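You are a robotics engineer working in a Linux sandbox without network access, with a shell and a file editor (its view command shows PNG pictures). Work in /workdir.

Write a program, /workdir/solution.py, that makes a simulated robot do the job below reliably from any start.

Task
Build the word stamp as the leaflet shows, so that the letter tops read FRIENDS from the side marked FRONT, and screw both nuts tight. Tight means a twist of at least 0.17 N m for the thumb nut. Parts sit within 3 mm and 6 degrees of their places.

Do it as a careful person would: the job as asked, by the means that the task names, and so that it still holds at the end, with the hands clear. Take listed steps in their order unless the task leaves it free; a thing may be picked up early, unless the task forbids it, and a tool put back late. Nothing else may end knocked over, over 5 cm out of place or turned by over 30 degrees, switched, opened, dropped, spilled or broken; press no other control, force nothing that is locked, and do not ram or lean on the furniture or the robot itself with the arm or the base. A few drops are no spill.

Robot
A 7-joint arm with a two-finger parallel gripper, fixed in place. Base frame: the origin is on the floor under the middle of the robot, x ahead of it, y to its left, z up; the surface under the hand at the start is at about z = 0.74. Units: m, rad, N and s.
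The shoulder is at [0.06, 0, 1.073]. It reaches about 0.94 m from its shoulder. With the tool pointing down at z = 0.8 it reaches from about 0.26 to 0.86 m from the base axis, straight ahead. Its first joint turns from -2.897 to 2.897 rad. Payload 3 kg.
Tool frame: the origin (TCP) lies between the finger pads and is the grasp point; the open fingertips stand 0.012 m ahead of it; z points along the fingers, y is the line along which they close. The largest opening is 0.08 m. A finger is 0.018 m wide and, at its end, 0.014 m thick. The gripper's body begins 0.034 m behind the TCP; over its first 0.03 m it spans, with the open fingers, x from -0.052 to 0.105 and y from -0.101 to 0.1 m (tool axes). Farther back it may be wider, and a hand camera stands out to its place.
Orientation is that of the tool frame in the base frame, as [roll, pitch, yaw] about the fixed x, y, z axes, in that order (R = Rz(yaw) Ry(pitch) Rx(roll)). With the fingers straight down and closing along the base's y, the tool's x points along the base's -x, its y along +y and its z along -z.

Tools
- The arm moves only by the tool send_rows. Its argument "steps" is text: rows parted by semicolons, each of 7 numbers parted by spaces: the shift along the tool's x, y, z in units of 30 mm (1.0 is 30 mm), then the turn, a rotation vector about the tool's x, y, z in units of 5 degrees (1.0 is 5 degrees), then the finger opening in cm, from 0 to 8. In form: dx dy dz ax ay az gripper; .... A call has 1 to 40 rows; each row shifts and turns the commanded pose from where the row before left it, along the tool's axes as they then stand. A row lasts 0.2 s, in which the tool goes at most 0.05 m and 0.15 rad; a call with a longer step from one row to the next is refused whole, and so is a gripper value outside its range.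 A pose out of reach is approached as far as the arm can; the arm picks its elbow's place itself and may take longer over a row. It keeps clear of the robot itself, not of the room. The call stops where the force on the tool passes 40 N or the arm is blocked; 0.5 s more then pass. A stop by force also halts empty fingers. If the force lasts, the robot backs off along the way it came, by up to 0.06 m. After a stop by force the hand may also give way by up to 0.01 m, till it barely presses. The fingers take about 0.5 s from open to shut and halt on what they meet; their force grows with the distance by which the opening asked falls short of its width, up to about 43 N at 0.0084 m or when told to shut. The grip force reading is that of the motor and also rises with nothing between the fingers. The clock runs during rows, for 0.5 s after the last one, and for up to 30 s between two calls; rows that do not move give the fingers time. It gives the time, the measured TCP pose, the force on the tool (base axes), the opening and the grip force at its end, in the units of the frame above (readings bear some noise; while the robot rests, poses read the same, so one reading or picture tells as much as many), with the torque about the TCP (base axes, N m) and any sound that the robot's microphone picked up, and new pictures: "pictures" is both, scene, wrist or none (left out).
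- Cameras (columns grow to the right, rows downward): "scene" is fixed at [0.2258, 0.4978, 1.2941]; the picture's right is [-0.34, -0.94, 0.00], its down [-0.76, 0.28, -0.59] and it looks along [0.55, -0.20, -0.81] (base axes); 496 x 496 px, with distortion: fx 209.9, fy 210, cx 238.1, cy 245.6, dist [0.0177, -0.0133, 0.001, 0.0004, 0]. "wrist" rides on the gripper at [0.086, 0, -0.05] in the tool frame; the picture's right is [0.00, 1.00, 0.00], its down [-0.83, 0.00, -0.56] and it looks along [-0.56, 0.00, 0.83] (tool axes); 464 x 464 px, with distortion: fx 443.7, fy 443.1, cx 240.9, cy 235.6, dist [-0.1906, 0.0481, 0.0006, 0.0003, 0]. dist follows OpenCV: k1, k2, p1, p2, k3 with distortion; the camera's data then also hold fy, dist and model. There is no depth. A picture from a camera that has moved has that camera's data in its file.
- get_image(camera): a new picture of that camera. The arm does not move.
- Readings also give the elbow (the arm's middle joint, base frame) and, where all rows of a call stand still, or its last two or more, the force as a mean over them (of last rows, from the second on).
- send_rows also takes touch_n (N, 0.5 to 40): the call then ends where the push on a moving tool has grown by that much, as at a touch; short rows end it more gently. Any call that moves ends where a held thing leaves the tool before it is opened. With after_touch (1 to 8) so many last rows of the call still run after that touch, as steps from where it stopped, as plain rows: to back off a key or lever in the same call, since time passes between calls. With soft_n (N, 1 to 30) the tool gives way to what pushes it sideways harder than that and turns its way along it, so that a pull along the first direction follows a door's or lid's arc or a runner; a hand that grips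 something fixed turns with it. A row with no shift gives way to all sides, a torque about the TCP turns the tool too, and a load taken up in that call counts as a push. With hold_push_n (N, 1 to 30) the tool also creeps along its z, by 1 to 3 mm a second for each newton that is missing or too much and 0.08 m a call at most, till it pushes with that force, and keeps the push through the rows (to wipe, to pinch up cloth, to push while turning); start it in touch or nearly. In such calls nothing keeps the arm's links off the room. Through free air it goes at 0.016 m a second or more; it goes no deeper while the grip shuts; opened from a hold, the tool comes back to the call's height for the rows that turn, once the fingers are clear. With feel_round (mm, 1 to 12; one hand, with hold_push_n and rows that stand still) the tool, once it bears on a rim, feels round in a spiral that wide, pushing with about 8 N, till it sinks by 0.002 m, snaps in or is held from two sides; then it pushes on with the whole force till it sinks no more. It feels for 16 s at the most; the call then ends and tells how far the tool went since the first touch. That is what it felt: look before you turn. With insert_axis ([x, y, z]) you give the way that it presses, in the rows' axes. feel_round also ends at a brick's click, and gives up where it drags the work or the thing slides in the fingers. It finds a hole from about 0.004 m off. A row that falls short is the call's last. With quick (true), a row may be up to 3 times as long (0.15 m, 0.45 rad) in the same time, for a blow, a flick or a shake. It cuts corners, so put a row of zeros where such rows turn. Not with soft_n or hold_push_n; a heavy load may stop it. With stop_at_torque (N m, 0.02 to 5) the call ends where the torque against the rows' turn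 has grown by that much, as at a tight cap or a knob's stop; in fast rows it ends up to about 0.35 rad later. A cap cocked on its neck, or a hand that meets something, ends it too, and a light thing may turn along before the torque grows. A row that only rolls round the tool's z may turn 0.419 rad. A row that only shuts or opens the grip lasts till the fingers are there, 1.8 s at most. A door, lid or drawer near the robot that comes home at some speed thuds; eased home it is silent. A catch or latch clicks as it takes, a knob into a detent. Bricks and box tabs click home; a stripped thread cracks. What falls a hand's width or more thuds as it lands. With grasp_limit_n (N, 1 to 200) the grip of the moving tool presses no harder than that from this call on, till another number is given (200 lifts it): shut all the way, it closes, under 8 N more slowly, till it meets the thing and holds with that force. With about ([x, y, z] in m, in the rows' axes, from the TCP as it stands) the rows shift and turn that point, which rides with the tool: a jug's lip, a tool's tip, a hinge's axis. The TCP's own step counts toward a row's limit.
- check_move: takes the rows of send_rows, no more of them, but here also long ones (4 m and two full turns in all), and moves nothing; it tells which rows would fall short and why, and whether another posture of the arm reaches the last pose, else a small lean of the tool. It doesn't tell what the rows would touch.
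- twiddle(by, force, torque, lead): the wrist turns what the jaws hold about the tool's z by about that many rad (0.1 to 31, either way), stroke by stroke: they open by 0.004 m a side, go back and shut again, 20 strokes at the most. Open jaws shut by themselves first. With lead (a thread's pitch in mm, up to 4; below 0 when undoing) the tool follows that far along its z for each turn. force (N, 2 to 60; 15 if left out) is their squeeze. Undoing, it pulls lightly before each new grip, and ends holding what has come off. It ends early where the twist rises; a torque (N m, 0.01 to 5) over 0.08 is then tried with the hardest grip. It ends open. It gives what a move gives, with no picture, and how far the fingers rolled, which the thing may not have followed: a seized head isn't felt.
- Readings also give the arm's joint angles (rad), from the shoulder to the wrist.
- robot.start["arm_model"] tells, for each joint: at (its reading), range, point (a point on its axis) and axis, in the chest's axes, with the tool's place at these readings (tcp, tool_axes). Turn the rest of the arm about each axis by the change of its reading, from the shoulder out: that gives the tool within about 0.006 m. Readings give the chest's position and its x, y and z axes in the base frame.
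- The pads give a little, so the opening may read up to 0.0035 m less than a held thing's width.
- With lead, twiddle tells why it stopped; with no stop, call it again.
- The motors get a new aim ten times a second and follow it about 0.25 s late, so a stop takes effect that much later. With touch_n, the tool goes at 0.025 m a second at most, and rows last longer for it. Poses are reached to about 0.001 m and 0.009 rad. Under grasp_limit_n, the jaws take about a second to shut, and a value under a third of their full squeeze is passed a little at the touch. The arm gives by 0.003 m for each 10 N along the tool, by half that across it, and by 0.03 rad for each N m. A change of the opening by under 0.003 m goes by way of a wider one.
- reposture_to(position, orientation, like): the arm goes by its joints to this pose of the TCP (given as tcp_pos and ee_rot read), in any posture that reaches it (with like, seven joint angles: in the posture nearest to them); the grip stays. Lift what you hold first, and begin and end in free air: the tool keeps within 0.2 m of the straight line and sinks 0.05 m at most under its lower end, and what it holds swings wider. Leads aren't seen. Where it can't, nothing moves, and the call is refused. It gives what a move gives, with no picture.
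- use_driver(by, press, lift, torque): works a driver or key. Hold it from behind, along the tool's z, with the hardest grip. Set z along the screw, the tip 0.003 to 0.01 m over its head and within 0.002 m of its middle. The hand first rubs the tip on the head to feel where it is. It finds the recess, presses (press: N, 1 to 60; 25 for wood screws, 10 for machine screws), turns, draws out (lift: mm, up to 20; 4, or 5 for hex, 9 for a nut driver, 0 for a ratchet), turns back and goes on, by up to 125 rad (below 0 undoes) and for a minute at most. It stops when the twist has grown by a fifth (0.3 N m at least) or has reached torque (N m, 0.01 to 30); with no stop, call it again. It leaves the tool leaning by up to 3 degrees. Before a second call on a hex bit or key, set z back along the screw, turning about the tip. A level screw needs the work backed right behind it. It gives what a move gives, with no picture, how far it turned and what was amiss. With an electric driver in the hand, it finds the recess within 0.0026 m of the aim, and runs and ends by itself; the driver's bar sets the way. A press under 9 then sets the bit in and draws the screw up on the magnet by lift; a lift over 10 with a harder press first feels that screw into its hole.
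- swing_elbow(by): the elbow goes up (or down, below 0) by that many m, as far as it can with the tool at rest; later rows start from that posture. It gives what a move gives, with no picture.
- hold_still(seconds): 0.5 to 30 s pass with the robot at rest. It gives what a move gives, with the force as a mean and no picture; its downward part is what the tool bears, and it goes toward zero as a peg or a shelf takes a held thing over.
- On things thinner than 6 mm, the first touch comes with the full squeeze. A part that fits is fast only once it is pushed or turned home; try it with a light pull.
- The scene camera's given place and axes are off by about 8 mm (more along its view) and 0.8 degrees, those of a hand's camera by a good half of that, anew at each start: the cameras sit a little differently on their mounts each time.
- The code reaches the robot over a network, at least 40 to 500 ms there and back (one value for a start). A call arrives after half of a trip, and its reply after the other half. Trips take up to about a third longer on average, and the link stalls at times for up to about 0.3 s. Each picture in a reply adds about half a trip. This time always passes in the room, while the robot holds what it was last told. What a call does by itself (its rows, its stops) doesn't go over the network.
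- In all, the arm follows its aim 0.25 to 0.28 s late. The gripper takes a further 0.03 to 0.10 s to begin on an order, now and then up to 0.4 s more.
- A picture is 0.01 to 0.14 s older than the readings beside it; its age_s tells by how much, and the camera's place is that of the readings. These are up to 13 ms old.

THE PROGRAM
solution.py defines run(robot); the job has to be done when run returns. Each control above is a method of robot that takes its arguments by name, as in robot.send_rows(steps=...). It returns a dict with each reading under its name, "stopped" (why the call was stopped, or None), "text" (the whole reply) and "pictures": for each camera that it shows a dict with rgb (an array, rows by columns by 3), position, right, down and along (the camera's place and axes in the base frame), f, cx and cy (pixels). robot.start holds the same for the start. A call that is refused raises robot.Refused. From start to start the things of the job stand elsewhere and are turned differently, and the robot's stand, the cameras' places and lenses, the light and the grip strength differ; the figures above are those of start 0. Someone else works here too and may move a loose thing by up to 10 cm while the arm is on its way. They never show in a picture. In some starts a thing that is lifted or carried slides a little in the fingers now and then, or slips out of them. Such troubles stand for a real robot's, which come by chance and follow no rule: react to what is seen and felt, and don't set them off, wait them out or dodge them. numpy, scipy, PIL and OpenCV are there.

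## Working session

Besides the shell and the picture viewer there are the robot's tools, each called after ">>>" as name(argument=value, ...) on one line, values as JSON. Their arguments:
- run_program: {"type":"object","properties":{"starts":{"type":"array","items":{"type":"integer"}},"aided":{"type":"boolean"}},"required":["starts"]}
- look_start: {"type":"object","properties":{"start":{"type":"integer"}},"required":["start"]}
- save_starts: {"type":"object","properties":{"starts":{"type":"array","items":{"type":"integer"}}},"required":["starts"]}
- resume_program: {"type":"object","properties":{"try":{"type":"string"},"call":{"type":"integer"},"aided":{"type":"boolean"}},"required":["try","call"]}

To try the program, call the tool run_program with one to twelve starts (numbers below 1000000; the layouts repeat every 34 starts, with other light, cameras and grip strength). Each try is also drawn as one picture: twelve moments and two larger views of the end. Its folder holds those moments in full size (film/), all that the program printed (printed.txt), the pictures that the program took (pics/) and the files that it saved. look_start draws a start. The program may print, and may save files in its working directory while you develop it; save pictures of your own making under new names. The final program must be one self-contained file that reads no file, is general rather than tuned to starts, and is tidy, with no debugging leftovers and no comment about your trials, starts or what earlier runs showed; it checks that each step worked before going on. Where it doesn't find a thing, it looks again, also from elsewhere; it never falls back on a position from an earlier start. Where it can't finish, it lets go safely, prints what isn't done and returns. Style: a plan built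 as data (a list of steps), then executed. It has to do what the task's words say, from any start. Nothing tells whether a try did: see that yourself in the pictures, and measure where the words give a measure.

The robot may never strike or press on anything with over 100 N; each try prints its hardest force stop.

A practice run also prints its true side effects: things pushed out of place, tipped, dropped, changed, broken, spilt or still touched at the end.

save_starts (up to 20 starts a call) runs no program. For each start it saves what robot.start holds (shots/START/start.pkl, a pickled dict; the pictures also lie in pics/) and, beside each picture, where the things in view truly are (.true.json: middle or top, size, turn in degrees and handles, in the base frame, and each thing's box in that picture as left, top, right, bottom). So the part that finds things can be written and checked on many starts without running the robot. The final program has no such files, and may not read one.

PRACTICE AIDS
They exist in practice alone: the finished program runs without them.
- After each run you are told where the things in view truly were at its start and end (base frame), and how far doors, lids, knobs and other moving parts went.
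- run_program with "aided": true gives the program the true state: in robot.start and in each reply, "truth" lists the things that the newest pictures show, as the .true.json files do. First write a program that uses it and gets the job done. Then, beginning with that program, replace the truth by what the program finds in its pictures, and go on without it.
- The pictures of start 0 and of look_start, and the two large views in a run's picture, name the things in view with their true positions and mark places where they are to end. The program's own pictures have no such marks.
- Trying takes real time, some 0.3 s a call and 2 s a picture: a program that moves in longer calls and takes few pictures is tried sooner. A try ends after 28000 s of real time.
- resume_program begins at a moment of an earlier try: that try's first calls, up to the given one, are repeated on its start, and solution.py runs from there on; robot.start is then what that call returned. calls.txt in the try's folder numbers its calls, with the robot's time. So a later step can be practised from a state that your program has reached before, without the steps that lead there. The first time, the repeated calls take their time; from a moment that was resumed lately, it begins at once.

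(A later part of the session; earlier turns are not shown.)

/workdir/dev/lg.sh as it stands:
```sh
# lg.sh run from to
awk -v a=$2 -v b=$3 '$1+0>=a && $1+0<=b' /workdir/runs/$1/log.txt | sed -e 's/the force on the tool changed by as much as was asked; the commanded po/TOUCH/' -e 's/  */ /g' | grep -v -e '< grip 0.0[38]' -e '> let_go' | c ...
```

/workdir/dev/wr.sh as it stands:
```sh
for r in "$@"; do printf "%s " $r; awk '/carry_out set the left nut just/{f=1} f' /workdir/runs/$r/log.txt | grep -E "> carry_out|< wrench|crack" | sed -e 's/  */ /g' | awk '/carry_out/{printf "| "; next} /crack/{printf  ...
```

>>> run_program(starts=[307,308,309,310,312,317,318,321,323,333,334,336], aided=true)

```text
start 307: the program ran to its end; ended at 1878 s after 1023 calls; force stops 0; side effects: none; picture: runs/019_start307/film.png
truly, at the start (base frame, m): red letter peg middle [0.16, 0.409, 0.758], turned 165.0 degrees; orange letter peg middle [0.387, 0.793, 0.767], turned -83.0 degrees; yellow letter peg middle [0.492, 0.382, 0.767], turned 67.0 degrees; green letter peg middle [0.237, 0.754, 0.758], turned -23.0 degrees; teal letter peg middle [0.45, 0.585, 0.767], turned -17.0 degrees; blue letter peg middle [0.639, 0.472, 0.767], turned -97.0 degrees; purple letter peg middle [0.426, 0.71, 0.767], turned -166.0 degrees; handle bar middle [0.771, 0.161, 0.765], turned 53.0 degrees; thumb nut middle [0.646, 0.25, 0.756], turned 135.0 degrees; thumb nut middle [0.695, 0.2, 0.756], turned 135.0 degrees; pink letter peg middle [0.304, 0.577, 0.767], turned -45.0 degrees
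truly, at the end (base frame, m): red letter peg middle [0.491, 0.459, 0.778], turned -44.0 degrees; orange letter peg middle [0.505, 0.445, 0.778], turned -45.0 degrees; yellow letter peg middle [0.519, 0.431, 0.778], turned -45.0 degrees; green letter peg middle [0.532, 0.417, 0.778], turned -45.0 degrees; teal letter peg middle [0.546, 0.404, 0.778], turned -45.0 degrees; blue letter peg middle [0.56, 0.39, 0.778], turned -45.0 degrees; purple letter peg middle [0.573, 0.376, 0.778], turned -45.0 degrees; handle bar middle [0.533, 0.418, 0.813], turned 135.0 degrees; thumb nut middle [0.467, 0.483, 0.814], turned 60.0 degrees; thumb nut middle [0.597, 0.353, 0.814], turned 152.0 degrees; letter frame middle [0.532, 0.418, 0.794], turned -45.0 degrees; word stamp board middle [0.557, 0.443, 0.757], turned -45.0 degrees; pink letter peg middle [0.304, 0.576, 0.767], turned -45.0 degrees; grey letter peg middle [0.35, 0.623, 0.768], turned -45.0 degrees; black letter peg middle [0.405, 0.678, 0.768], turned -45.0 degrees; word stamp leaflet middle [0.731, 0.633, 0.873], turned -47.0 degrees
263 set peg R in its socket: the peg R is not where it was seen
382 set peg I in its socket: the peg I slipped out of the fingers
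578 set peg E in its socket: the peg E slipped out of the fingers
906 set peg S in its socket: the fingers did not get hold of the peg S
932 set peg S in its socket: the fingers did not get hold of the peg S
953 set peg S in its socket: the fingers did not get hold of the peg S
978 set peg S in its socket: the fingers did not get hold of the peg S
998 set peg S in its socket: the fingers did not get hold of the peg S
1024 set peg S in its socket: the fingers did not get hold of the peg S
1878 The stamp reads FRIENDS and both nuts are tight.

start 308: the program ran to its end; ended at 1526 s after 689 calls; force stops 0; side effects: none; picture: runs/019_start308/film.png
truly, at the start (base frame, m): red letter peg middle [0.741, 0.032, 0.767], turned -10.0 degrees; orange letter peg middle [0.704, 0.131, 0.767], turned 77.0 degrees; yellow letter peg middle [0.769, 0.091, 0.767], turned 38.0 degrees; green letter peg middle [0.432, 0.155, 0.758], turned 140.0 degrees; teal letter peg middle [0.692, 0.085, 0.767], turned 161.0 degrees; blue letter peg middle [0.46, -0.181, 0.749], turned 22.0 degrees; purple letter peg middle [0.785, 0.161, 0.767], turned -102.0 degrees; handle bar middle [0.671, -0.432, 0.765], turned 66.0 degrees; thumb nut middle [0.583, -0.28, 0.756], turned 90.0 degrees; thumb nut middle [0.583, -0.35, 0.756], turned 90.0 degrees; pink letter peg middle [0.573, 0.193, 0.767], turned -90.0 degrees; grey letter peg middle [0.643, 0.193, 0.767], turned -90.0 degrees; black letter peg middle [0.713, 0.193, 0.767], turned -90.0 degrees
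truly, at the end (base frame, m): red letter peg middle [0.624, -0.023, 0.778], turned -90.0 degrees; orange letter peg middle [0.624, -0.042, 0.778], turned -91.0 degrees; yellow letter peg middle [0.624, -0.062, 0.778], turned -90.0 degrees; green letter peg middle [0.624, -0.081, 0.778], turned -90.0 degrees; teal letter peg middle [0.624, -0.101, 0.778], turned -90.0 degrees; blue letter peg middle [0.624, -0.12, 0.778], turned -90.0 degrees; purple letter peg middle [0.624, -0.139, 0.778], turned -90.0 degrees; handle bar middle [0.624, -0.082, 0.813], turned -90.0 degrees; thumb nut middle [0.624, 0.011, 0.814], turned 19.0 degrees; thumb nut middle [0.624, -0.173, 0.814], turned 116.0 degrees; letter frame middle [0.624, -0.081, 0.794], turned -90.0 degrees; word stamp board middle [0.659, -0.081, 0.757], turned -90.0 degrees; pink letter peg middle [0.574, 0.192, 0.767], turned -90.0 degrees; grey letter peg middle [0.644, 0.192, 0.767], turned -90.0 degrees; black letter peg middle [0.714, 0.192, 0.767], turned -90.0 degrees; word stamp leaflet middle [0.916, -0.079, 0.873], turned -90.0 degrees
1525 The stamp reads FRIENDS and both nuts are tight.

start 309: the program ran to its end; ended at 1797 s after 851 calls; force stops 0; side effects: none; picture: runs/019_start309/film.png
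truly, at the start (base frame, m): red letter peg middle [0.274, 0.416, 0.758], turned -75.0 degrees; orange letter peg middle [0.592, 0.223, 0.758], turned 92.0 degrees; yellow letter peg middle [0.642, 0.293, 0.767], turned -68.0 degrees; green letter peg middle [0.433, 0.774, 0.758], turned 159.0 degrees; teal letter peg middle [0.52, 0.392, 0.767], turned 104.0 degrees; blue letter peg middle [0.39, 0.613, 0.767], turned -150.0 degrees; purple letter peg middle [0.475, 0.345, 0.758], turned -50.0 degrees; handle bar middle [0.848, 0.128, 0.765], turned 39.0 degrees; thumb nut middle [0.754, 0.238, 0.756], turned 11.0 degrees; thumb nut middle [0.827, 0.183, 0.756], turned -95.0 degrees; letter frame middle [0.639, 0.384, 0.794], turned -45.0 degrees; word stamp board middle [0.663, 0.409, 0.757], turned -45.0 degrees; pink letter peg middle [0.41, 0.542, 0.767], turned -45.0 degrees
truly, at the end (base frame, m): red letter peg middle [0.598, 0.425, 0.778], turned -45.0 degrees; orange letter peg middle [0.612, 0.412, 0.778], turned -45.0 degrees; yellow letter peg middle [0.626, 0.398, 0.778], turned -45.0 degrees; green letter peg middle [0.639, 0.384, 0.778], turned -45.0 degrees; teal letter peg middle [0.653, 0.37, 0.778], turned -45.0 degrees; blue letter peg middle [0.667, 0.356, 0.778], turned -44.0 degrees; purple letter peg middle [0.68, 0.343, 0.778], turned -44.0 degrees; handle bar middle [0.64, 0.384, 0.813], turned 135.0 degrees; thumb nut middle [0.574, 0.449, 0.814], turned -89.0 degrees; thumb nut middle [0.704, 0.319, 0.814], turned 134.0 degrees; letter frame middle [0.639, 0.384, 0.794], turned -45.0 degrees; word stamp board middle [0.663, 0.409, 0.757], turned -45.0 degrees; pink letter peg middle [0.41, 0.542, 0.767], turned -45.0 degrees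; grey letter peg middle [0.46, 0.591, 0.767], turned -45.0 degrees; black letter peg middle [0.509, 0.641, 0.767], turned -45.0 degrees
472 set peg E in its socket: the peg E slipped out of the fingers
536 set peg E in its socket: the peg E slipped out of the fingers
719 set peg N in its socket: the fingers did not get hold of the peg N
750 set peg N in its socket: the fingers did not get hold of the peg N
980 set peg S in its socket: the peg S is not where it was seen
1796 The stamp reads FRIENDS and both nuts are tight.

start 310: the program ran to its end; ended at 1394 s after 782 calls; force stops 0; side effects: none; picture: runs/019_start310/film.png
truly, at the start (base frame, m): red letter peg middle [0.44, -0.287, 0.758], turned 26.0 degrees; orange letter peg middle [0.526, -0.232, 0.767], turned -176.0 degrees; yellow letter peg middle [0.631, 0.207, 0.758], turned -6.0 degrees; green letter peg middle [0.427, 0.001, 0.758], turned 170.0 degrees; teal letter peg middle [0.757, -0.129, 0.767], turned 4.0 degrees; blue letter peg middle [0.478, -0.124, 0.758], turned 39.0 degrees; purple letter peg middle [0.678, -0.05, 0.767], turned -32.0 degrees; handle bar middle [0.732, -0.415, 0.765], turned -86.0 degrees; thumb nut middle [0.583, -0.43, 0.756], turned 90.0 degrees; thumb nut middle [0.583, -0.5, 0.756], turned 90.0 degrees; pink letter peg middle [0.573, 0.043, 0.767], turned -90.0 degrees; grey letter peg middle [0.643, 0.043, 0.767], turned -90.0 degrees; black letter peg middle [0.713, 0.043, 0.767], turned -90.0 degrees; letter frame middle [0.623, -0.23, 0.794], turned -90.0 degrees; word stamp board middle [0.658, -0.23, 0.757], turned -90.0 degrees
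truly, at the end (base frame, m): red letter peg middle [0.624, -0.172, 0.778], turned -90.0 degrees; orange letter peg middle [0.624, -0.192, 0.778], turned -91.0 degrees; yellow letter peg middle [0.624, -0.211, 0.778], turned -90.0 degrees; green letter peg middle [0.623, -0.231, 0.778], turned -90.0 degrees; teal letter peg middle [0.624, -0.25, 0.778], turned -90.0 degrees; blue letter peg middle [0.624, -0.27, 0.778], turned -91.0 degrees; purple letter peg middle [0.623, -0.289, 0.778], turned -91.0 degrees; handle bar middle [0.624, -0.231, 0.813], turned 90.0 degrees; thumb nut middle [0.624, -0.139, 0.814], turned 1.0 degrees; thumb nut middle [0.623, -0.323, 0.814], turned 142.0 degrees; letter frame middle [0.623, -0.231, 0.794], turned -90.0 degrees; word stamp board middle [0.658, -0.23, 0.757], turned -90.0 degrees; pink letter peg middle [0.573, 0.043, 0.767], turned -90.0 degrees; grey letter peg middle [0.643, 0.043, 0.767], turned -90.0 degrees; black letter peg middle [0.713, 0.043, 0.767], turned -90.0 degrees; word stamp leaflet middle [0.915, -0.255, 0.873], turned -94.0 degrees
1394 The stamp reads FRIENDS and both nuts are tight.

start 312: the program ran to its end; ended at 1384 s after 701 calls; force stops 0; side effects: none; picture: runs/019_start312/film.png
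truly, at the start (base frame, m): red letter peg middle [0.648, 0.482, 0.767], turned -165.0 degrees; orange letter peg middle [0.314, 0.505, 0.767], turned 125.0 degrees; yellow letter peg middle [0.46, 0.417, 0.767], turned -102.0 degrees; green letter peg middle [0.57, 0.462, 0.767], turned 56.0 degrees; teal letter peg middle [0.568, 0.551, 0.767], turned -90.0 degrees; blue letter peg middle [0.549, 0.603, 0.767], turned -94.0 degrees; purple letter peg middle [0.344, 0.746, 0.758], turned 134.0 degrees; handle bar middle [0.839, 0.252, 0.765], turned 166.0 degrees; thumb nut middle [0.685, 0.227, 0.756], turned 131.0 degrees; thumb nut middle [0.738, 0.197, 0.756], turned -122.0 degrees; pink letter peg middle [0.339, 0.542, 0.767], turned -45.0 degrees; letter frame middle [0.568, 0.384, 0.794], turned -45.0 degrees; grey letter peg middle [0.389, 0.591, 0.767], turned -45.0 degrees; word stamp board middle [0.593, 0.409, 0.757], turned -45.0 degrees; black letter peg middle [0.438, 0.641, 0.767], turned -45.0 degrees
truly, at the end (base frame, m): red letter peg middle [0.526, 0.426, 0.778], turned -45.0 degrees; orange letter peg middle [0.54, 0.412, 0.778], turned -45.0 degrees; yellow letter peg middle [0.554, 0.398, 0.778], turned -45.0 degrees; green letter peg middle [0.568, 0.384, 0.778], turned -45.0 degrees; teal letter peg middle [0.581, 0.371, 0.778], turned -45.0 degrees; blue letter peg middle [0.595, 0.357, 0.778], turned -45.0 degrees; purple letter peg middle [0.61, 0.343, 0.778], turned -45.0 degrees; handle bar middle [0.568, 0.385, 0.813], turned -45.0 degrees; thumb nut middle [0.503, 0.45, 0.814], turned 59.0 degrees; thumb nut middle [0.633, 0.32, 0.814], turned -110.0 degrees; letter frame middle [0.568, 0.385, 0.794], turned -45.0 degrees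; word stamp board middle [0.593, 0.409, 0.757], turned -45.0 degrees; pink letter peg middle [0.339, 0.542, 0.767], turned -45.0 degrees; grey letter peg middle [0.389, 0.591, 0.767], turned -45.0 degrees; word stamp leaflet middle [0.77, 0.587, 0.873], turned -44.0 degrees; black letter peg middle [0.438, 0.641, 0.767], turned -45.0 degrees
1384 The stamp reads FRIENDS and both nuts are tight.

start 317: the program ran to its end; ended at 1245 s after 653 calls; force stops 0; side effects: none; picture: runs/019_start317/film.png
truly, at the start (base frame, m): red letter peg middle [0.687, 0.377, 0.767], turned 82.0 degrees; orange letter peg middle [0.68, 0.173, 0.767], turned -176.0 degrees; yellow letter peg middle [0.526, 0.23, 0.758], turned -118.0 degrees; green letter peg middle [0.389, 0.335, 0.751], turned 117.0 degrees; teal letter peg middle [0.717, 0.42, 0.767], turned -76.0 degrees; blue letter peg middle [0.756, 0.361, 0.767], turned -21.0 degrees; purple letter peg middle [0.604, 0.262, 0.767], turned 21.0 degrees; handle bar middle [0.882, 0.023, 0.765], turned 55.0 degrees; thumb nut middle [0.787, 0.108, 0.756], turned 135.0 degrees; thumb nut middle [0.834, 0.076, 0.756], turned -154.0 degrees
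truly, at the end (base frame, m): red letter peg middle [0.633, 0.319, 0.778], turned -45.0 degrees; orange letter peg middle [0.646, 0.305, 0.778], turned -45.0 degrees; yellow letter peg middle [0.66, 0.292, 0.778], turned -45.0 degrees; green letter peg middle [0.674, 0.278, 0.778], turned -45.0 degrees; teal letter peg middle [0.688, 0.264, 0.778], turned -45.0 degrees; blue letter peg middle [0.701, 0.25, 0.778], turned -45.0 degrees; purple letter peg middle [0.715, 0.236, 0.778], turned -45.0 degrees; handle bar middle [0.674, 0.278, 0.813], turned 135.0 degrees; thumb nut middle [0.609, 0.343, 0.814], turned 46.0 degrees; thumb nut middle [0.739, 0.212, 0.814], turned 73.0 degrees; letter frame middle [0.674, 0.278, 0.794], turned -45.0 degrees; word stamp board middle [0.699, 0.303, 0.757], turned -45.0 degrees; pink letter peg middle [0.445, 0.436, 0.767], turned -45.0 degrees; grey letter peg middle [0.495, 0.485, 0.767], turned -45.0 degrees; word stamp leaflet middle [0.895, 0.465, 0.873], turned -45.0 degrees; black letter peg middle [0.544, 0.535, 0.767], turned -45.0 degrees
1245 The stamp reads FRIENDS and both nuts are tight.

start 318: the program ran to its end; ended at 1387 s after 743 calls; force stops 0; side effects: none; picture: runs/019_start318/film.png
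truly, at the start (base frame, m): red letter peg middle [0.734, 0.081, 0.767], turned 173.0 degrees; orange letter peg middle [0.446, -0.094, 0.749], turned 174.0 degrees; yellow letter peg middle [0.564, 0.286, 0.767], turned 49.0 degrees; green letter peg middle [0.52, 0.079, 0.767], turned -147.0 degrees; teal letter peg middle [0.641, 0.362, 0.758], turned -132.0 degrees; blue letter peg middle [0.573, -0.116, 0.767], turned -89.0 degrees; purple letter peg middle [0.773, 0.212, 0.767], turned -16.0 degrees; handle bar middle [0.737, -0.293, 0.765], turned 82.0 degrees; thumb nut middle [0.583, -0.28, 0.756], turned 90.0 degrees; thumb nut middle [0.575, -0.34, 0.756], turned 165.0 degrees; letter frame middle [0.623, -0.08, 0.794], turned -90.0 degrees
truly, at the end (base frame, m): red letter peg middle [0.622, -0.02, 0.778], turned -90.0 degrees; orange letter peg middle [0.622, -0.04, 0.778], turned -91.0 degrees; yellow letter peg middle [0.622, -0.059, 0.778], turned -90.0 degrees; green letter peg middle [0.622, -0.079, 0.778], turned -90.0 degrees; teal letter peg middle [0.622, -0.098, 0.778], turned -90.0 degrees; blue letter peg middle [0.622, -0.118, 0.778], turned -90.0 degrees; purple letter peg middle [0.621, -0.137, 0.778], turned -90.0 degrees; handle bar middle [0.622, -0.079, 0.813], turned -90.0 degrees; thumb nut middle [0.622, 0.013, 0.814], turned 62.0 degrees; thumb nut middle [0.621, -0.171, 0.814], turned -19.0 degrees; letter frame middle [0.622, -0.079, 0.794], turned -90.0 degrees; word stamp board middle [0.657, -0.079, 0.757], turned -90.0 degrees; pink letter peg middle [0.573, 0.194, 0.767], turned -90.0 degrees; grey letter peg middle [0.643, 0.194, 0.767], turned -90.0 degrees; black letter peg middle [0.713, 0.193, 0.767], turned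 -90.0 degrees; word stamp leaflet middle [0.93, -0.083, 0.873], turned -91.0 degrees
1387 The stamp reads FRIENDS and both nuts are tight.

start 321: the program ran to its end; ended at 1573 s after 772 calls; force stops 0; side effects: none; picture: runs/019_start321/film.png
truly, at the start (base frame, m): red letter peg middle [0.718, -0.164, 0.767], turned -65.0 degrees; orange letter peg middle [0.407, -0.041, 0.758], turned 169.0 degrees; yellow letter peg middle [0.765, -0.277, 0.767], turned -109.0 degrees; green letter peg middle [0.712, -0.049, 0.767], turned -99.0 degrees; teal letter peg middle [0.465, -0.024, 0.752], turned 70.0 degrees; blue letter peg middle [0.778, 0.011, 0.767], turned 13.0 degrees; purple letter peg middle [0.547, -0.168, 0.767], turned 97.0 degrees; handle bar middle [0.489, -0.42, 0.762], turned -63.0 degrees; thumb nut middle [0.583, -0.43, 0.756], turned 90.0 degrees; thumb nut middle [0.583, -0.5, 0.756], turned 90.0 degrees; letter frame middle [0.623, -0.23, 0.794], turned -90.0 degrees
truly, at the end (base frame, m): red letter peg middle [0.623, -0.171, 0.778], turned -90.0 degrees; orange letter peg middle [0.623, -0.191, 0.778], turned -90.0 degrees; yellow letter peg middle [0.623, -0.21, 0.778], turned -90.0 degrees; green letter peg middle [0.623, -0.23, 0.778], turned -90.0 degrees; teal letter peg middle [0.623, -0.249, 0.778], turned -90.0 degrees; blue letter peg middle [0.623, -0.268, 0.778], turned -90.0 degrees; purple letter peg middle [0.623, -0.288, 0.778], turned -90.0 degrees; handle bar middle [0.624, -0.23, 0.813], turned -90.0 degrees; thumb nut middle [0.624, -0.137, 0.814], turned -129.0 degrees; thumb nut middle [0.623, -0.321, 0.814], turned -172.0 degrees; letter frame middle [0.623, -0.229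, 0.794], turned -90.0 degrees; word stamp board middle [0.658, -0.23, 0.757], turned -90.0 degrees; pink letter peg middle [0.573, 0.043, 0.767], turned -90.0 degrees; grey letter peg middle [0.643, 0.043, 0.767], turned -90.0 degrees; word stamp leaflet middle [0.912, -0.198, 0.873], turned -87.0 degrees; black letter peg middle [0.713, 0.043, 0.767], turned -90.0 degrees
840 put the right nut on its stud: the right nut slipped out of the fingers
1573 The stamp reads FRIENDS and both nuts are tight.

start 323: the program ran to its end; ended at 1580 s after 832 calls; force stops 0; side effects: none; picture: runs/019_start323/film.png
truly, at the start (base frame, m): red letter peg middle [0.534, -0.145, 0.767], turned -6.0 degrees; orange letter peg middle [0.762, -0.007, 0.767], turned -58.0 degrees; yellow letter peg middle [0.501, 0.268, 0.752], turned -63.0 degrees; green letter peg middle [0.706, 0.245, 0.752], turned 15.0 degrees; teal letter peg middle [0.43, -0.033, 0.758], turned 168.0 degrees; blue letter peg middle [0.461, -0.163, 0.758], turned -9.0 degrees; purple letter peg middle [0.543, -0.092, 0.767], turned 130.0 degrees; handle bar middle [0.711, -0.449, 0.765], turned 79.0 degrees; thumb nut middle [0.566, -0.361, 0.756], turned 172.0 degrees; thumb nut middle [0.564, -0.463, 0.756], turned -135.0 degrees; letter frame middle [0.623, -0.18, 0.794], turned -90.0 degrees; word stamp board middle [0.658, -0.18, 0.757], turned -90.0 degrees; pink letter peg middle [0.573, 0.093, 0.767], turned -90.0 degrees
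truly, at the end (base frame, m): red letter peg middle [0.623, -0.121, 0.778], turned -90.0 degrees; orange letter peg middle [0.623, -0.14, 0.778], turned -90.0 degrees; yellow letter peg middle [0.623, -0.16, 0.778], turned -91.0 degrees; green letter peg middle [0.623, -0.179, 0.778], turned -91.0 degrees; teal letter peg middle [0.623, -0.199, 0.778], turned -91.0 degrees; blue letter peg middle [0.623, -0.218, 0.778], turned -91.0 degrees; purple letter peg middle [0.623, -0.238, 0.778], turned -91.0 degrees; handle bar middle [0.624, -0.179, 0.813], turned -90.0 degrees; thumb nut middle [0.624, -0.088, 0.814], turned -26.0 degrees; thumb nut middle [0.622, -0.272, 0.814], turned -90.0 degrees; letter frame middle [0.623, -0.18, 0.794], turned -90.0 degrees; word stamp board middle [0.658, -0.18, 0.757], turned -90.0 degrees; pink letter peg middle [0.573, 0.093, 0.767], turned -90.0 degrees; grey letter peg middle [0.643, 0.093, 0.767], turned -90.0 degrees; word stamp leaflet middle [0.91, -0.148, 0.873], turned -89.0 degrees; black letter peg middle [0.713, 0.093, 0.767], turned -90.0 degrees
365 set peg I in its socket: the peg I slipped out of the fingers
471 set peg E in its socket: the peg E slipped out of the fingers
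1580 The stamp reads FRIENDS and both nuts are tight.

start 333: the program ran to its end; ended at 1539 s after 685 calls; force stops 0; side effects: none; picture: runs/019_start333/film.png
truly, at the start (base frame, m): red letter peg middle [0.448, 0.383, 0.767], turned 147.0 degrees; orange letter peg middle [0.279, 0.624, 0.749], turned 77.0 degrees; yellow letter peg middle [0.395, 0.75, 0.758], turned -103.0 degrees; green letter peg middle [0.673, 0.45, 0.767], turned 57.0 degrees; teal letter peg middle [0.622, 0.449, 0.767], turned -152.0 degrees; blue letter peg middle [0.585, 0.532, 0.767], turned 50.0 degrees; purple letter peg middle [0.247, 0.357, 0.758], turned -1.0 degrees; handle bar middle [0.818, 0.062, 0.765], turned 72.0 degrees; thumb nut middle [0.716, 0.179, 0.756], turned 135.0 degrees; thumb nut middle [0.766, 0.129, 0.756], turned 135.0 degrees
truly, at the end (base frame, m): red letter peg middle [0.562, 0.39, 0.778], turned -45.0 degrees; orange letter peg middle [0.576, 0.376, 0.778], turned -45.0 degrees; yellow letter peg middle [0.589, 0.362, 0.778], turned -45.0 degrees; green letter peg middle [0.603, 0.349, 0.778], turned -45.0 degrees; teal letter peg middle [0.616, 0.335, 0.778], turned -45.0 degrees; blue letter peg middle [0.63, 0.321, 0.778], turned -45.0 degrees; purple letter peg middle [0.644, 0.307, 0.778], turned -45.0 degrees; handle bar middle [0.604, 0.349, 0.813], turned -45.0 degrees; thumb nut middle [0.538, 0.414, 0.815], turned -110.0 degrees; thumb nut middle [0.667, 0.283, 0.814], turned 135.0 degrees; letter frame middle [0.603, 0.348, 0.794], turned -45.0 degrees; word stamp board middle [0.628, 0.373, 0.757], turned -45.0 degrees; pink letter peg middle [0.375, 0.506, 0.767], turned -45.0 degrees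; grey letter peg middle [0.424, 0.555, 0.767], turned -45.0 degrees; black letter peg middle [0.474, 0.605, 0.767], turned -45.0 degrees; word stamp leaflet middle [0.797, 0.588, 0.873], turned -46.0 degrees
1539 The stamp reads FRIENDS and both nuts are tight.

start 334: the program ran to its end; ended at 1450 s after 807 calls; force stops 0; side effects: none; picture: runs/019_start334/film.png
truly, at the start (base frame, m): red letter peg middle [0.734, 0.168, 0.767], turned -106.0 degrees; orange letter peg middle [0.519, 0.626, 0.767], turned 12.0 degrees; yellow letter peg middle [0.421, 0.629, 0.758], turned 117.0 degrees; green letter peg middle [0.614, 0.602, 0.767], turned 81.0 degrees; teal letter peg middle [0.545, 0.267, 0.758], turned 9.0 degrees; blue letter peg middle [0.444, 0.339, 0.758], turned -23.0 degrees; purple letter peg middle [0.494, 0.222, 0.758], turned -52.0 degrees; handle bar middle [0.608, 0.199, 0.762], turned 25.0 degrees; thumb nut middle [0.822, 0.144, 0.756], turned 135.0 degrees
truly, at the end (base frame, m): red letter peg middle [0.667, 0.355, 0.778], turned -45.0 degrees; orange letter peg middle [0.681, 0.342, 0.778], turned -45.0 degrees; yellow letter peg middle [0.695, 0.328, 0.778], turned -45.0 degrees; green letter peg middle [0.709, 0.314, 0.778], turned -45.0 degrees; teal letter peg middle [0.723, 0.3, 0.778], turned -45.0 degrees; blue letter peg middle [0.736, 0.286, 0.778], turned -45.0 degrees; purple letter peg middle [0.75, 0.273, 0.778], turned -45.0 degrees; handle bar middle [0.709, 0.314, 0.813], turned -45.0 degrees; thumb nut middle [0.644, 0.379, 0.814], turned -101.0 degrees; thumb nut middle [0.774, 0.249, 0.814], turned 130.0 degrees; letter frame middle [0.709, 0.314, 0.794], turned -45.0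 degrees; word stamp board middle [0.734, 0.338, 0.757], turned -45.0 degrees; pink letter peg middle [0.481, 0.471, 0.767], turned -45.0 degrees; grey letter peg middle [0.53, 0.521, 0.767], turned -45.0 degrees; black letter peg middle [0.58, 0.57, 0.767], turned -45.0 degrees; word stamp leaflet middle [0.907, 0.532, 0.873], turned -44.0 degrees
291 set peg I in its socket: the peg I slipped out of the fingers
1450 The stamp reads FRIENDS and both nuts are tight.

start 336: the program ran to its end; ended at 1691 s after 809 calls; force stops 0; side effects: none; picture: runs/019_start336/film.png
truly, at the start (base frame, m): red letter peg middle [0.586, 0.538, 0.767], turned 81.0 degrees; orange letter peg middle [0.277, 0.633, 0.758], turned -179.0 degrees; yellow letter peg middle [0.776, 0.379, 0.767], turned 73.0 degrees; green letter peg middle [0.537, 0.375, 0.767], turned 36.0 degrees; teal letter peg middle [0.383, 0.701, 0.758], turned 127.0 degrees; blue letter peg middle [0.595, 0.259, 0.758], turned 162.0 degrees; purple letter peg middle [0.365, 0.549, 0.767], turned -164.0 degrees; handle bar middle [0.865, 0.269, 0.765], turned 175.0 degrees; thumb nut middle [0.752, 0.214, 0.756], turned 135.0 degrees; thumb nut middle [0.783, 0.169, 0.756], turned -131.0 degrees; letter frame middle [0.639, 0.384, 0.794], turned -45.0 degrees
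truly, at the end (base frame, m): red letter peg middle [0.597, 0.425, 0.778], turned -45.0 degrees; orange letter peg middle [0.611, 0.411, 0.778], turned -45.0 degrees; yellow letter peg middle [0.624, 0.397, 0.778], turned -46.0 degrees; green letter peg middle [0.638, 0.383, 0.778], turned -45.0 degrees; teal letter peg middle [0.652, 0.37, 0.778], turned -45.0 degrees; blue letter peg middle [0.666, 0.356, 0.778], turned -45.0 degrees; purple letter peg middle [0.679, 0.342, 0.778], turned -45.0 degrees; handle bar middle [0.638, 0.383, 0.813], turned 135.0 degrees; thumb nut middle [0.574, 0.449, 0.814], turned 83.0 degrees; thumb nut middle [0.703, 0.318, 0.814], turned -110.0 degrees; letter frame middle [0.639, 0.383, 0.794], turned -45.0 degrees; word stamp board middle [0.663, 0.408, 0.757], turned -45.0 degrees; pink letter peg middle [0.41, 0.541, 0.767], turned -45.0 degrees; grey letter peg middle [0.459, 0.591, 0.767], turned -45.0 degrees; word stamp leaflet middle [0.858, 0.571, 0.873], turned -47.0 degrees; black letter peg middle [0.509, 0.64, 0.767], turned -45.0 degrees
200 set peg F in its socket: the peg F slipped out of the fingers
420 set peg I in its socket: the peg I slipped out of the fingers
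1690 The stamp reads FRIENDS and both nuts are tight.
```

```bash
cd /workdir; sh dev/wr.sh $(cd runs; ls -d 019_*); awk '$1+0>=840 && $1+0<=1070' runs/019_start307/log.txt | grep -v "shows\|fit_board" | sed -e 's/  */ /g' -e 's/the force on the tool changed by as much as was asked; the commanded po/TOUCH/' | cut -c1-220
```

```text
019_start307 | . . . . . T26 . | . . . . . T11 . | T25 . | T6 . | ff26.5
019_start308 | . . T27 . | . . . . . T11 . | T26 . | T0 . | ff24.0
019_start309 | T30 . | . . . . T76 . | T2 . | T24 . | ff23.9
019_start310 | . . . . . T27 . | . . . . . T24 . | T13 . | T16 . | ff29.5
019_start312 | . . T16 . | . . . . . T4 . | T26 . | T-0 . | ff22.6
019_start317 | . . . . . T24 . | . . . . T84 . | T7 . | T-0 . | ff30.8
019_start318 | . . . . . T29 . | . . . . . T10 . | T25 . | T-0 . | ff24.2
019_start321 | . . . . . T30 . | . . . . . T23 . | T2 . | T15 . | ff25.5
019_start323 | . . . . . T9 . | . . . . T85 . | T31 . | T22 . | ff25.0
019_start333 | . T2 . | T10 . | . T18 . | T23 . | ff24.4
019_start334 | . . . . . T57 . | . . . . T82 . | T2 . | T2 . | ff30.0
019_start336 | . . T38 . | . . . . . T9 . | T7 . | T-0 . | ff22.9
 847.7 < settle [39.0 110.9 2.2 h-51.3 t180.0] = None at[38.4 110.3 1.9 h-51.3 t179.7] F[0.4, 0.4, 0.4] gap38.2 
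 849.1 < grip 0 = None at[38.5 110.3 1.8 h-51.3 t179.7] F[0.7, -0.2, 0.6] gap23.4 
 850.6 < nudge (0 0 0.0200) 0.0050 = None at[40.1 111.1 22.7 h-51.3 t179.7] F[-0.5, 0.6, -0.2] gap23.4 
 852.0 > insert 
 854.9 look v105 held c[39.3, 0.7, 89.9] T<40.6 -0.6 91.1 y-1 t0> [39.3 0.6 108.3 h-0.2 t0.2]
 854.9 < slippage v105 peg D = [0.0047, -0.0, -0.004] 
 862.9 < settle [37.4 0.0 36.4 h-0.0 t180.0] = None at[37.1 -0.2 35.8 h0.0 t179.9] F[-0.1, 0.3, -0.5] gap23.4 
 863.7 look v106 held c[38.7, -0.1, 25.7] T<35.7 -1.3 23.1 y-1 t0> [38.7 -0.2 44.1 h0.0 t0.2]
 863.7 < slippage v106 peg D = [-0.0, -0.0, 0.0] 
 869.0 < settle [37.4 0.0 36.4 h-0.0 t180.0] = None at[37.3 0.6 36.3 h0.1 t179.9] F[-0.5, -0.6, -0.4] gap23.4 
 870.6 STOP send stopped in row 5: TOUCHs at[37.6 0.3 31.3 h0.1 t179.9] F[0.1, -0.5, 0.2] gap23.4
 870.6 < nudge (0 0 -0.0253) 0.0020 touch_n=3 = stopped in row 5: TOUCHs at[37.6 0.3 31.3 h0.1 t179.9] F[0.1, -0.5, 0.2] gap23.4 
 871.4 look v107 held c[39.0, 0.5, 21.5] T<36.3 -0.3 19.1 y-1 t0> [39.1 0.4 39.9 h0.1 t0.1]
 871.4 < slippage v107 peg D = [-0.0, -0.0, 0.0] 
 877.2 STOP send stopped in row 10: it sank and bears again, or is held from two sides; the commanded pose at[39.9 -0.4 12.2 h0.1 t179.5] F[0.6, 0.6, 0.3] gap23.4
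 877.2 < feel 0.0040 = None at[39.9 -0.4 12.2 h0.1 t179.5] F[0.6, 0.6, 0.3] gap23.4 
 877.2 > let_go 0.0338 
 878.6 < grip 0.0338 = None at[39.9 -0.3 12.3 h0.0 t179.5] F[0.5, 0.7, -0.6] gap33.4 
 880.2 > inspect peg D 
 882.8 < grip 0.0800 = None at[39.5 -1.4 84.6 h0.0 t179.5] F[-0.6, 0.6, -0.1] gap79.9 
 886.5 MOVED blue letter peg T<36.3 -0.3 19.1 y-1 t0> T<38.4 -1.0 -0.9 y-1 t0>
 886.5 < inspect = -0.0011 
 886.5 < carry_out = True 
 886.5 > carry_out set peg S in its socket 
 886.5 < choose_hold peg S True = Hold(c0.2 w24 o38 fits1 rest0 [3.0 0.0 -4.0 h-0.0 t180.0]) 
 886.5 > pick_up peg S Hold(c0.2 w24 o38 fits1 rest0 [3.0 0.0 -4.0 h-0.0 t180.0]) 
 888.3 < grip 0.0378 = None at[32.1 -26.9 124.3 h-90.3 t179.7] F[-0.1, -0.1, -0.5] gap38.2 
 892.9 < follow v109 peg S = [-280.9 130.3 6.6 h-120.2 t0.0] c[-280.9, 130.3, -11.8] T<-280.6 128.8 -11.9 y-121 t0> 
 895.6 STOP send stopped in row 10: TOUCH at[-282.9 127.1 17.0 h-120.8 t179.8] F[0.1, -0.3, 1.0] gap38.2
 895.6 > let_go 0.0378 
 896.8 < grip 0.0378 = None at[-283.1 127.1 17.1 h-120.7 t179.9] F[-0.5, -0.2, 0.5] gap38.2 
 899.8 < grip 0.0800 = None at[-283.7 126.5 62.5 h-120.2 t179.9] F[-0.5, -0.5, 0.0] gap79.5 
 906.2 < recognise (v110 v111) peg S [-281.0 129.7 6.7 h-120.8 t0.0] = ([-281.0 130.2 6.5 h-121.0 t0.0] 0.9179) c[-281.0, 130.2, -11.9] T<-280.6 128.8 -11.9 y-121 t0> 
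 906.2 ! pick_up Trouble('the fingers did not get hold of the peg S')
 906.2 PRINT set peg S in its socket: the fingers did not get hold of the peg S
 906.2 < choose_hold peg S True = Hold(c1.0 w24 o38 fits1 rest0 [3.0 0.0 -4.0 h180.0 t180.0]) 
 906.2 > pick_up peg S Hold(c1.0 w24 o38 fits1 rest0 [3.0 0.0 -4.0 h180.0 t180.0]) 
 908.9 < grip 0.0378 = None at[-263.9 109.3 113.7 h-50.0 t179.9] F[-0.1, 0.8, -0.1] gap37.7 
 914.1 < follow v112 peg S = [-280.9 130.2 6.5 h-120.3 t0.0] c[-280.9, 130.2, -11.9] T<-280.6 128.8 -11.9 y-121 t0> 
 916.9 STOP send stopped in row 11: TOUCH at[-282.6 127.6 16.5 h59.5 t179.8] F[-0.3, 0.6, 0.5] gap37.7
 916.9 > let_go 0.0378 
 918.1 < grip 0.0378 = None at[-281.6 127.3 16.3 h59.5 t179.9] F[-0.2, -0.3, 0.3] gap37.7 
 921.0 < grip 0.0800 = None at[-280.5 127.2 59.9 h59.5 t179.9] F[0.7, 0.3, 0.8] gap80.1 
 931.8 < recognise (v113 v114) peg S [-281.0 130.2 6.5 h-121.0 t0.0] = ([-281.0 130.2 6.2 h-120.9 t0.0] 0.9479) c[-281.0, 130.2, -12.2] T<-280.6 128.8 -11.9 y-121 t0> 
 931.8 ! pick_up Trouble('the fingers did not get hold of the peg S')
 931.8 PRINT set peg S in its socket: the fingers did not get hold of the peg S
 931.8 < choose_hold peg S True = Hold(c2.0 w24 o38 fits1 rest0 [3.0 0.0 -4.0 h-0.0 t180.0]) 
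 931.8 > pick_up peg S Hold(c2.0 w24 o38 fits1 rest0 [3.0 0.0 -4.0 h-0.0 t180.0]) 
 934.5 < grip 0.0378 = None at[-263.4 110.1 113.3 h-50.1 t179.9] F[0.9, 1.0, 0.4] gap37.9 
 938.7 < follow v115 peg S = [-280.6 130.3 6.2 h-120.1 t0.0] c[-280.6, 130.3, -12.2] T<-280.6 128.8 -11.9 y-121 t0> 
 941.5 STOP send stopped in row 11: TOUCH at[-282.4 128.4 16.2 h-120.4 t179.8] F[0.2, 0.3, -0.9] gap37.9
 941.5 > let_go 0.0378 
 942.7 < grip 0.0378 = None at[-282.5 128.5 16.2 h-120.4 t179.8] F[-0.8, 0.0, -0.7] gap37.9 
 946.1 < grip 0.0800 = None at[-282.4 128.4 59.8 h-120.4 t179.8] F[0.3, 0.5, 0.5] gap79.7 
 952.7 < recognise (v116 v117) peg S [-281.0 130.2 6.2 h-120.9 t0.0] = ([-281.0 130.3 6.7 h-120.9 t0.0] 0.9179) c[-281.0, 130.3, -11.7] T<-280.6 128.8 -11.9 y-121 t0> 
 952.7 ! pick_up Trouble('the fingers did not get hold of the peg S')
 952.7 PRINT set peg S in its socket: the fingers did not get hold of the peg S
 952.7 < choose_hold peg S True = Hold(c3.0 w24 o38 fits1 rest0 [3.0 0.0 -4.0 h180.0 t180.0]) 
 952.7 > pick_up peg S Hold(c3.0 w24 o38 fits1 rest0 [3.0 0.0 -4.0 h180.0 t180.0]) 
 955.3 < grip 0.0378 = None at[-263.2 109.9 113.3 h-49.9 t179.9] F[0.3, 0.4, -0.2] gap37.9 
 960.5 < follow v118 peg S = [-281.0 130.0 6.6 h-120.1 t0.0] c[-281.0, 130.0, -11.8] T<-280.6 128.8 -11.9 y-121 t0> 
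 963.1 STOP send stopped in row 10: TOUCH at[-283.2 127.9 17.1 h59.5 t179.9] F[0.0, -0.3, 0.9] gap37.9
 963.1 > let_go 0.0378 
 964.3 < grip 0.0378 = None at[-283.2 127.8 17.1 h59.5 t179.9] F[-0.2, 0.4, 1.3] gap37.9 
 967.3 < grip 0.0800 = None at[-281.6 128.4 62.2 h59.5 t179.9] F[0.5, -0.2, 0.2] gap79.5 
 978.0 < recognise (v119 v120) peg S [-281.0 130.3 6.7 h-120.9 t0.0] = ([-281.2 130.4 6.0 h-121.1 t0.0] 0.9219) c[-281.2, 130.4, -12.4] T<-280.6 128.8 -11.9 y-121 t0> 
 978.0 ! pick_up Trouble('the fingers did not get hold of the peg S')
 978.0 PRINT set peg S in its socket: the fingers did not get hold of the peg S
 978.0 < choose_hold peg S True = Hold(c4.0 w24 o38 fits1 rest0 [3.0 0.0 -4.0 h-0.0 t180.0]) 
 978.0 > pick_up peg S Hold(c4.0 w24 o38 fits1 rest0 [3.0 0.0 -4.0 h-0.0 t180.0]) 
 980.6 < grip 0.0378 = None at[-263.7 110.2 113.4 h-50.1 t180.0] F[-0.1, -0.5, 0.5] gap37.8 
 984.9 < follow v121 peg S = [-280.8 130.2 6.1 h-120.3 t0.0] c[-280.8, 130.2, -12.3] T<-280.6 128.8 -11.9 y-121 t0> 
 987.6 STOP send stopped in row 10: TOUCH at[-282.7 126.8 16.6 h-120.8 t179.8] F[0.2, -0.5, 1.3] gap37.8
 987.6 > let_go 0.0378 
 988.7 < grip 0.0378 = None at[-282.8 126.9 16.6 h-120.8 t179.9] F[-0.5, -0.8, 1.4] gap37.8 
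 991.7 < grip 0.0800 = None at[-283.0 126.9 62.6 h-120.8 t179.9] F[-1.3, 0.1, 0.3] gap80.2 
 998.2 < recognise (v122 v123) peg S [-281.2 130.4 6.0 h-121.1 t0.0] = ([-281.0 130.2 6.6 h-121.0 t0.0] 0.9442) c[-281.0, 130.2, -11.8] T<-280.6 128.8 -11.9 y-121 t0> 
 998.2 ! pick_up Trouble('the fingers did not get hold of the peg S')
 998.2 PRINT set peg S in its socket: the fingers did not get hold of the peg S
 998.2 < choose_hold peg S True = Hold(c5.0 w24 o38 fits1 rest0 [3.0 0.0 -4.0 h180.0 t180.0]) 
 998.2 > pick_up peg S Hold(c5.0 w24 o38 fits1 rest0 [3.0 0.0 -4.0 h180.0 t180.0]) 
 1001.0 < grip 0.0378 = None at[-263.7 110.2 112.3 h-50.1 t179.8] F[-0.6, 0.5, 0.5] gap37.2 
 1006.1 < follow v124 peg S = [-280.9 129.9 6.5 h-120.1 t0.0] c[-280.9, 129.9, -11.9] T<-280.6 128.8 -11.9 y-121 t0> 
 1008.9 STOP send stopped in row 10: TOUCH at[-282.9 126.8 16.9 h59.3 t179.7] F[0.0, -0.4, 0.0] gap37.2
 1008.9 > let_go 0.0378 
 1010.1 < grip 0.0378 = None at[-283.1 126.7 17.1 h59.6 t180.0] F[1.1, -0.3, 0.7] gap37.2 
 1013.1 < grip 0.0800 = None at[-282.4 126.9 62.0 h60.2 t179.6] F[-0.3, 0.3, -0.2] gap79.8 
 1023.8 < recognise (v125 v126) peg S [-281.0 130.2 6.6 h-121.0 t0.0] = ([-281.0 130.3 6.6 h-121.1 t0.0] 0.9128) c[-281.0, 130.3, -11.8] T<-280.6 128.8 -11.9 y-121 t0> 
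 1023.8 ! pick_up Trouble('the fingers did not get hold of the peg S')
 1023.8 PRINT set peg S in its socket: the fingers did not get hold of the peg S
 1023.8 < choose_hold peg S True = Hold(c5.5 w17 o31 fits0 rest0 [-0.0 -3.7 -5.5 h90.0 t175.0]) 
 1023.8 > pick_up peg S Hold(c5.5 w17 o31 fits0 rest0 [-0.0 -3.7 -5.5 h90.0 t175.0]) 
 1026.9 < grip 0.0314 = None at[-263.9 109.7 113.0 h-50.0 t180.0] F[0.2, -0.3, -0.1] gap31.9 
 1030.2 < follow v127 peg S = [-281.2 130.4 6.3 h-120.6 t0.0] c[-281.2, 130.4, -12.1] T<-280.6 128.8 -11.9 y-121 t0> 
 1034.1 < settle [-284.4 132.3 0.9 h-30.6 t175.0] = None at[-284.3 132.3 1.2 h-30.7 t175.2] F[-0.2, -0.4, -0.6] gap31.9 
 1035.5 < grip 0 = None at[-284.3 132.3 1.2 h-30.7 t175.2] F[1.1, 0.4, 0.6] gap17.1 
 1037.1 < nudge (0 0 0.0200) 0.0050 = None at[-284.4 131.9 21.8 h-30.7 t175.2] F[-0.4, 0.2, -0.2] gap17.1 
 1038.5 > put_down 
 1038.5 < spot_for peg S = [200.0 -170.0 -39.0 h180.0 t0.0] 
 1048.8 < settle [196.4 -170.0 7.6 h-0.0 t175.0] = None at[196.2 -169.8 7.8 h0.1 t174.8] F[-0.1, 0.8, -0.3] gap17.1 
 1051.6 < nudge (0 0 -0.0165) 0.0015 touch_n=2 = None at[196.3 -170.6 -7.3 h0.1 t174.8] F[0.2, -0.9, -0.1] gap17.1 
 1051.6 > let_go 0.0314 
 1052.8 < grip 0.0314 = None at[196.4 -170.7 -7.3 h0.1 t174.8] F[0.2, 0.3, 0.8] gap31.1 
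 1057.0 < grip 0.0800 = None at[199.7 -170.6 57.5 h0.1 t174.8] F[0.1, -0.4, 0.2] gap79.9 
 1062.3 MOVED purple letter peg T<-280.6 128.8 -11.9 y-121 t0> T<200.4 -172.2 -19.9 y-90 t0>
 1066.6 < recognise (v128 v129) peg S [200.0 -170.0 -2.2 h-90.0 t0.0] = ([199.5 -171.0 -2.4 h-90.2 t0.0] 0.9402) c[199.5, -171.0, -20.8] T<200.4 -172.2 -19.9 y-90 t0> 
 1066.6 < choose_hold peg S True = Hold(c0.0 w24 o38 fits1 rest0 [3.0 0.0 -4.0 h-0.0 t180.0]) 
 1066.6 > pick_up peg S Hold(c0.0 w24 o38 fits1 rest0 [3.0 0.0 -4.0 h-0.0 t180.0]) 
 1069.2 < grip 0.0378 = None at[206.3 -172.1 107.1 h-20.1 t170.1] F[0.6, -0.1, -0.5] gap37.6 
```

```bash
cd /workdir; awk '$1+0>=660 && $1+0<=800' runs/019_start309/log.txt | grep -v "shows\|fit_board" | sed -e 's/  */ /g' -e 's/the force on the tool changed by as much as was asked; the commanded po/TOUCH/' | cut -c1-220
```

```text
 661.0 < grip 0 = None at[-280.8 -169.3 -5.7 h0.8 t180.0] F[0.2, -0.1, -0.4] gap23.0 
 662.7 < nudge (0 0 0.0200) 0.0050 = None at[-280.8 -169.8 14.4 h0.8 t180.0] F[0.0, 0.4, -0.7] gap23.0 
 664.5 > insert 
 667.7 look v84 held c[0.5, -0.1, 89.8] T<0.1 -0.6 90.5 y1 t0> [0.5 -0.1 108.2 h0.2 t0.1]
 667.7 < slippage v84 peg E = [0.0, -0.0, -0.0] 
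 677.5 < settle [2.3 0.0 41.1 h-0.0 t180.0] = None at[1.7 -0.3 41.8 h-0.3 t179.9] F[-0.3, 0.3, 0.4] gap23.0 
 678.4 look v85 held c[-0.3, -0.5, 27.2] T<-0.9 -1.5 27.5 y-0 t0> [-0.3 -0.5 45.6 h-0.3 t0.1]
 678.4 < slippage v85 peg E = [0.0, -0.0, -0.0] 
 680.0 < settle [2.3 0.0 41.1 h-0.0 t180.0] = None at[2.3 -0.4 41.1 h0.2 t179.9] F[0.9, 0.2, -0.5] gap23.0 
 683.4 < nudge (0 0 -0.0253) 0.0020 touch_n=3 = None at[2.4 -0.1 16.2 h0.1 t179.9] F[-0.9, -0.3, -0.2] gap23.0 
 683.4 > let_go 0.0338 
 684.7 < grip 0.0338 = None at[2.5 -0.2 16.2 h0.1 t179.9] F[0.0, 1.5, 0.2] gap34.5 
 686.4 > inspect peg E 
 689.3 < grip 0.0800 = None at[2.3 -0.3 85.2 h0.1 t179.9] F[0.7, -0.1, -0.6] gap80.3 
 693.3 MOVED green letter peg T<-0.9 -1.4 27.5 y-0 t0> T<-0.9 -1.4 -0.5 y-0 t0>
 693.3 < inspect = -0.0006 
 693.3 < carry_out = True 
 693.3 > carry_out set peg N in its socket 
 693.3 < choose_hold peg N True = Hold(c13.8 w24 o38 fits0 rest90 [-11.8 0.0 -10.9 h0.0 t80.0]) 
 693.3 > pick_up peg N Hold(c13.8 w24 o38 fits0 rest90 [-11.8 0.0 -10.9 h0.0 t80.0]) 
 696.3 < grip 0.0378 = None at[-0.2 -26.4 124.1 h-90.1 t179.7] F[-0.5, -0.8, 0.7] gap38.2 
 702.2 < follow v87 peg N = [-49.2 -53.6 -21.7 h-97.1 t90.0] c[-60.5, -68.1, -21.7] T<-60.4 -68.7 -20.5 y-128 t90> 
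 705.9 STOP send stopped in row 12: TOUCH at[-55.9 -62.8 -9.4 h-127.7 t169.9] F[-0.3, -0.2, 0.5] gap38.2
 705.9 > let_go 0.0378 
 707.2 < grip 0.0378 = None at[-55.9 -62.8 -9.4 h-127.7 t169.9] F[-0.4, -0.2, 0.0] gap38.2 
 712.2 < grip 0.0800 = None at[-60.3 -68.3 83.2 h-127.7 t169.9] F[0.1, -1.2, 0.7] gap80.0 
 719.1 < recognise (v88 v89) peg N [-49.3 -53.9 -21.2 h-115.6 t90.0] = ([-49.4 -53.8 -21.2 h106.5 t90.0] 0.7456) c[-60.7, -68.3, -21.2] T<-60.4 -68.7 -20.5 y-128 t90> 
 719.1 ! pick_up Trouble('the fingers did not get hold of the peg N')
 719.1 PRINT set peg N in its socket: the fingers did not get hold of the peg N
 719.1 < choose_hold peg N True = Hold(c13.8 w24 o38 fits0 rest90 [-11.8 0.0 -10.9 h180.0 t80.0]) 
 719.1 > pick_up peg N Hold(c13.8 w24 o38 fits0 rest90 [-11.8 0.0 -10.9 h180.0 t80.0]) 
 722.6 < grip 0.0378 = None at[-37.5 -81.2 93.9 h-49.8 t179.9] F[0.0, 0.2, 0.2] gap37.9 
 729.3 < follow v90 peg N = [-49.9 -53.5 -21.7 h111.9 t90.0] c[-61.2, -68.0, -21.7] T<-60.4 -68.7 -20.5 y-128 t90> 
 733.0 STOP send stopped in row 12: TOUCH at[-55.5 -61.5 -9.0 h51.9 t170.1] F[0.7, -0.5, 0.1] gap37.9
 733.0 > let_go 0.0378 
 734.4 < grip 0.0378 = None at[-55.5 -61.5 -9.0 h51.9 t170.1] F[0.1, 0.6, 0.1] gap37.9 
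 739.2 < grip 0.0800 = None at[-62.3 -68.6 82.3 h51.9 t170.1] F[0.1, 0.5, -1.8] gap80.0 
 750.0 < recognise (v91 v92) peg N [-49.4 -53.8 -21.2 h106.5 t90.0] = ([-49.4 -53.7 -21.1 h75.0 t90.0] 0.7770) c[-60.7, -68.2, -21.1] T<-60.4 -68.7 -20.5 y-128 t90> 
 750.0 ! pick_up Trouble('the fingers did not get hold of the peg N')
 750.0 PRINT set peg N in its socket: the fingers did not get hold of the peg N
 750.0 < choose_hold peg N True = Hold(c14.6 w37 o51 fits0 rest90 [-12.0 0.0 -18.4 h90.0 t90.0]) 
 750.0 > pick_up peg N Hold(c14.6 w37 o51 fits0 rest90 [-12.0 0.0 -18.4 h90.0 t90.0]) 
 754.5 < grip 0.0508 = None at[-37.7 -81.1 93.7 h-50.0 t179.8] F[0.2, 0.6, 0.5] gap51.0 
 763.0 < follow v93 peg N = [-49.6 -53.8 -21.4 h73.8 t90.0] c[-60.8, -68.4, -21.4] T<-60.4 -68.7 -20.5 y-128 t90> 
 768.1 < settle [-60.8 -68.4 -9.4 h142.7 t180.0] = None at[-60.6 -68.3 -8.8 h142.9 t179.9] F[0.9, -0.7, 0.4] gap51.0 
 769.7 < grip 0 = None at[-60.7 -68.4 -8.9 h142.9 t179.9] F[0.4, -0.1, 0.0] gap36.0 
 771.4 < nudge (0 0 0.0200) 0.0050 = None at[-60.3 -67.9 11.1 h142.9 t179.9] F[-0.1, 0.6, -0.3] gap36.0 
 773.1 > put_down 
 773.1 < spot_for peg N = [-320.0 -170.0 -39.0 h120.0 t0.0] 
 781.8 < settle [-304.1 -160.7 -2.8 h-60.0 t180.0] = None at[-303.9 -160.8 -2.6 h-60.3 t179.9] F[-0.2, -0.1, 0.6] gap36.0 
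 785.1 STOP send stopped in row 11: TOUCH at[-304.3 -160.5 -18.0 h-60.3 t179.9] F[-0.4, 0.7, 0.0] gap36.0
 785.1 < nudge (0 0 -0.0165) 0.0015 touch_n=2 = stopped in row 11: TOUCH at[-304.3 -160.5 -18.0 h-60.3 t179.9] F[-0.4, 0.7, 0.0] gap36.0 
 785.1 > let_go 0.0508 
 786.6 < grip 0.0508 = None at[-304.4 -160.6 -18.0 h-60.3 t179.9] F[-0.2, -0.6, -0.1] gap50.6 
 791.2 < grip 0.0800 = None at[-303.4 -161.5 57.1 h-60.0 t179.9] F[-0.3, 0.4, 0.0] gap80.3 
 795.1 MOVED teal letter peg T<-60.4 -68.7 -20.5 y-128 t90> T<-303.9 -162.8 -29.5 y30 t90>
 799.9 < recognise (v94 v95) peg N [-320.0 -170.0 -30.3 h120.0 t90.0] = ([-319.5 -170.4 -30.2 h-146.7 t90.0] 0.8050) c[-303.5, -161.3, -30.2] T<-303.9 -162.8 -29.5 y30 t90> 
 799.9 < choose_hold peg N True = Hold(c8.2 w24 o38 fits0 rest0 [9.8 0.0 -7.8 h180.0 t120.0]) 
 799.9 > pick_up peg N Hold(c8.2 w24 o38 fits0 rest0 [9.8 0.0 -7.8 h180.0 t120.0]) 
```

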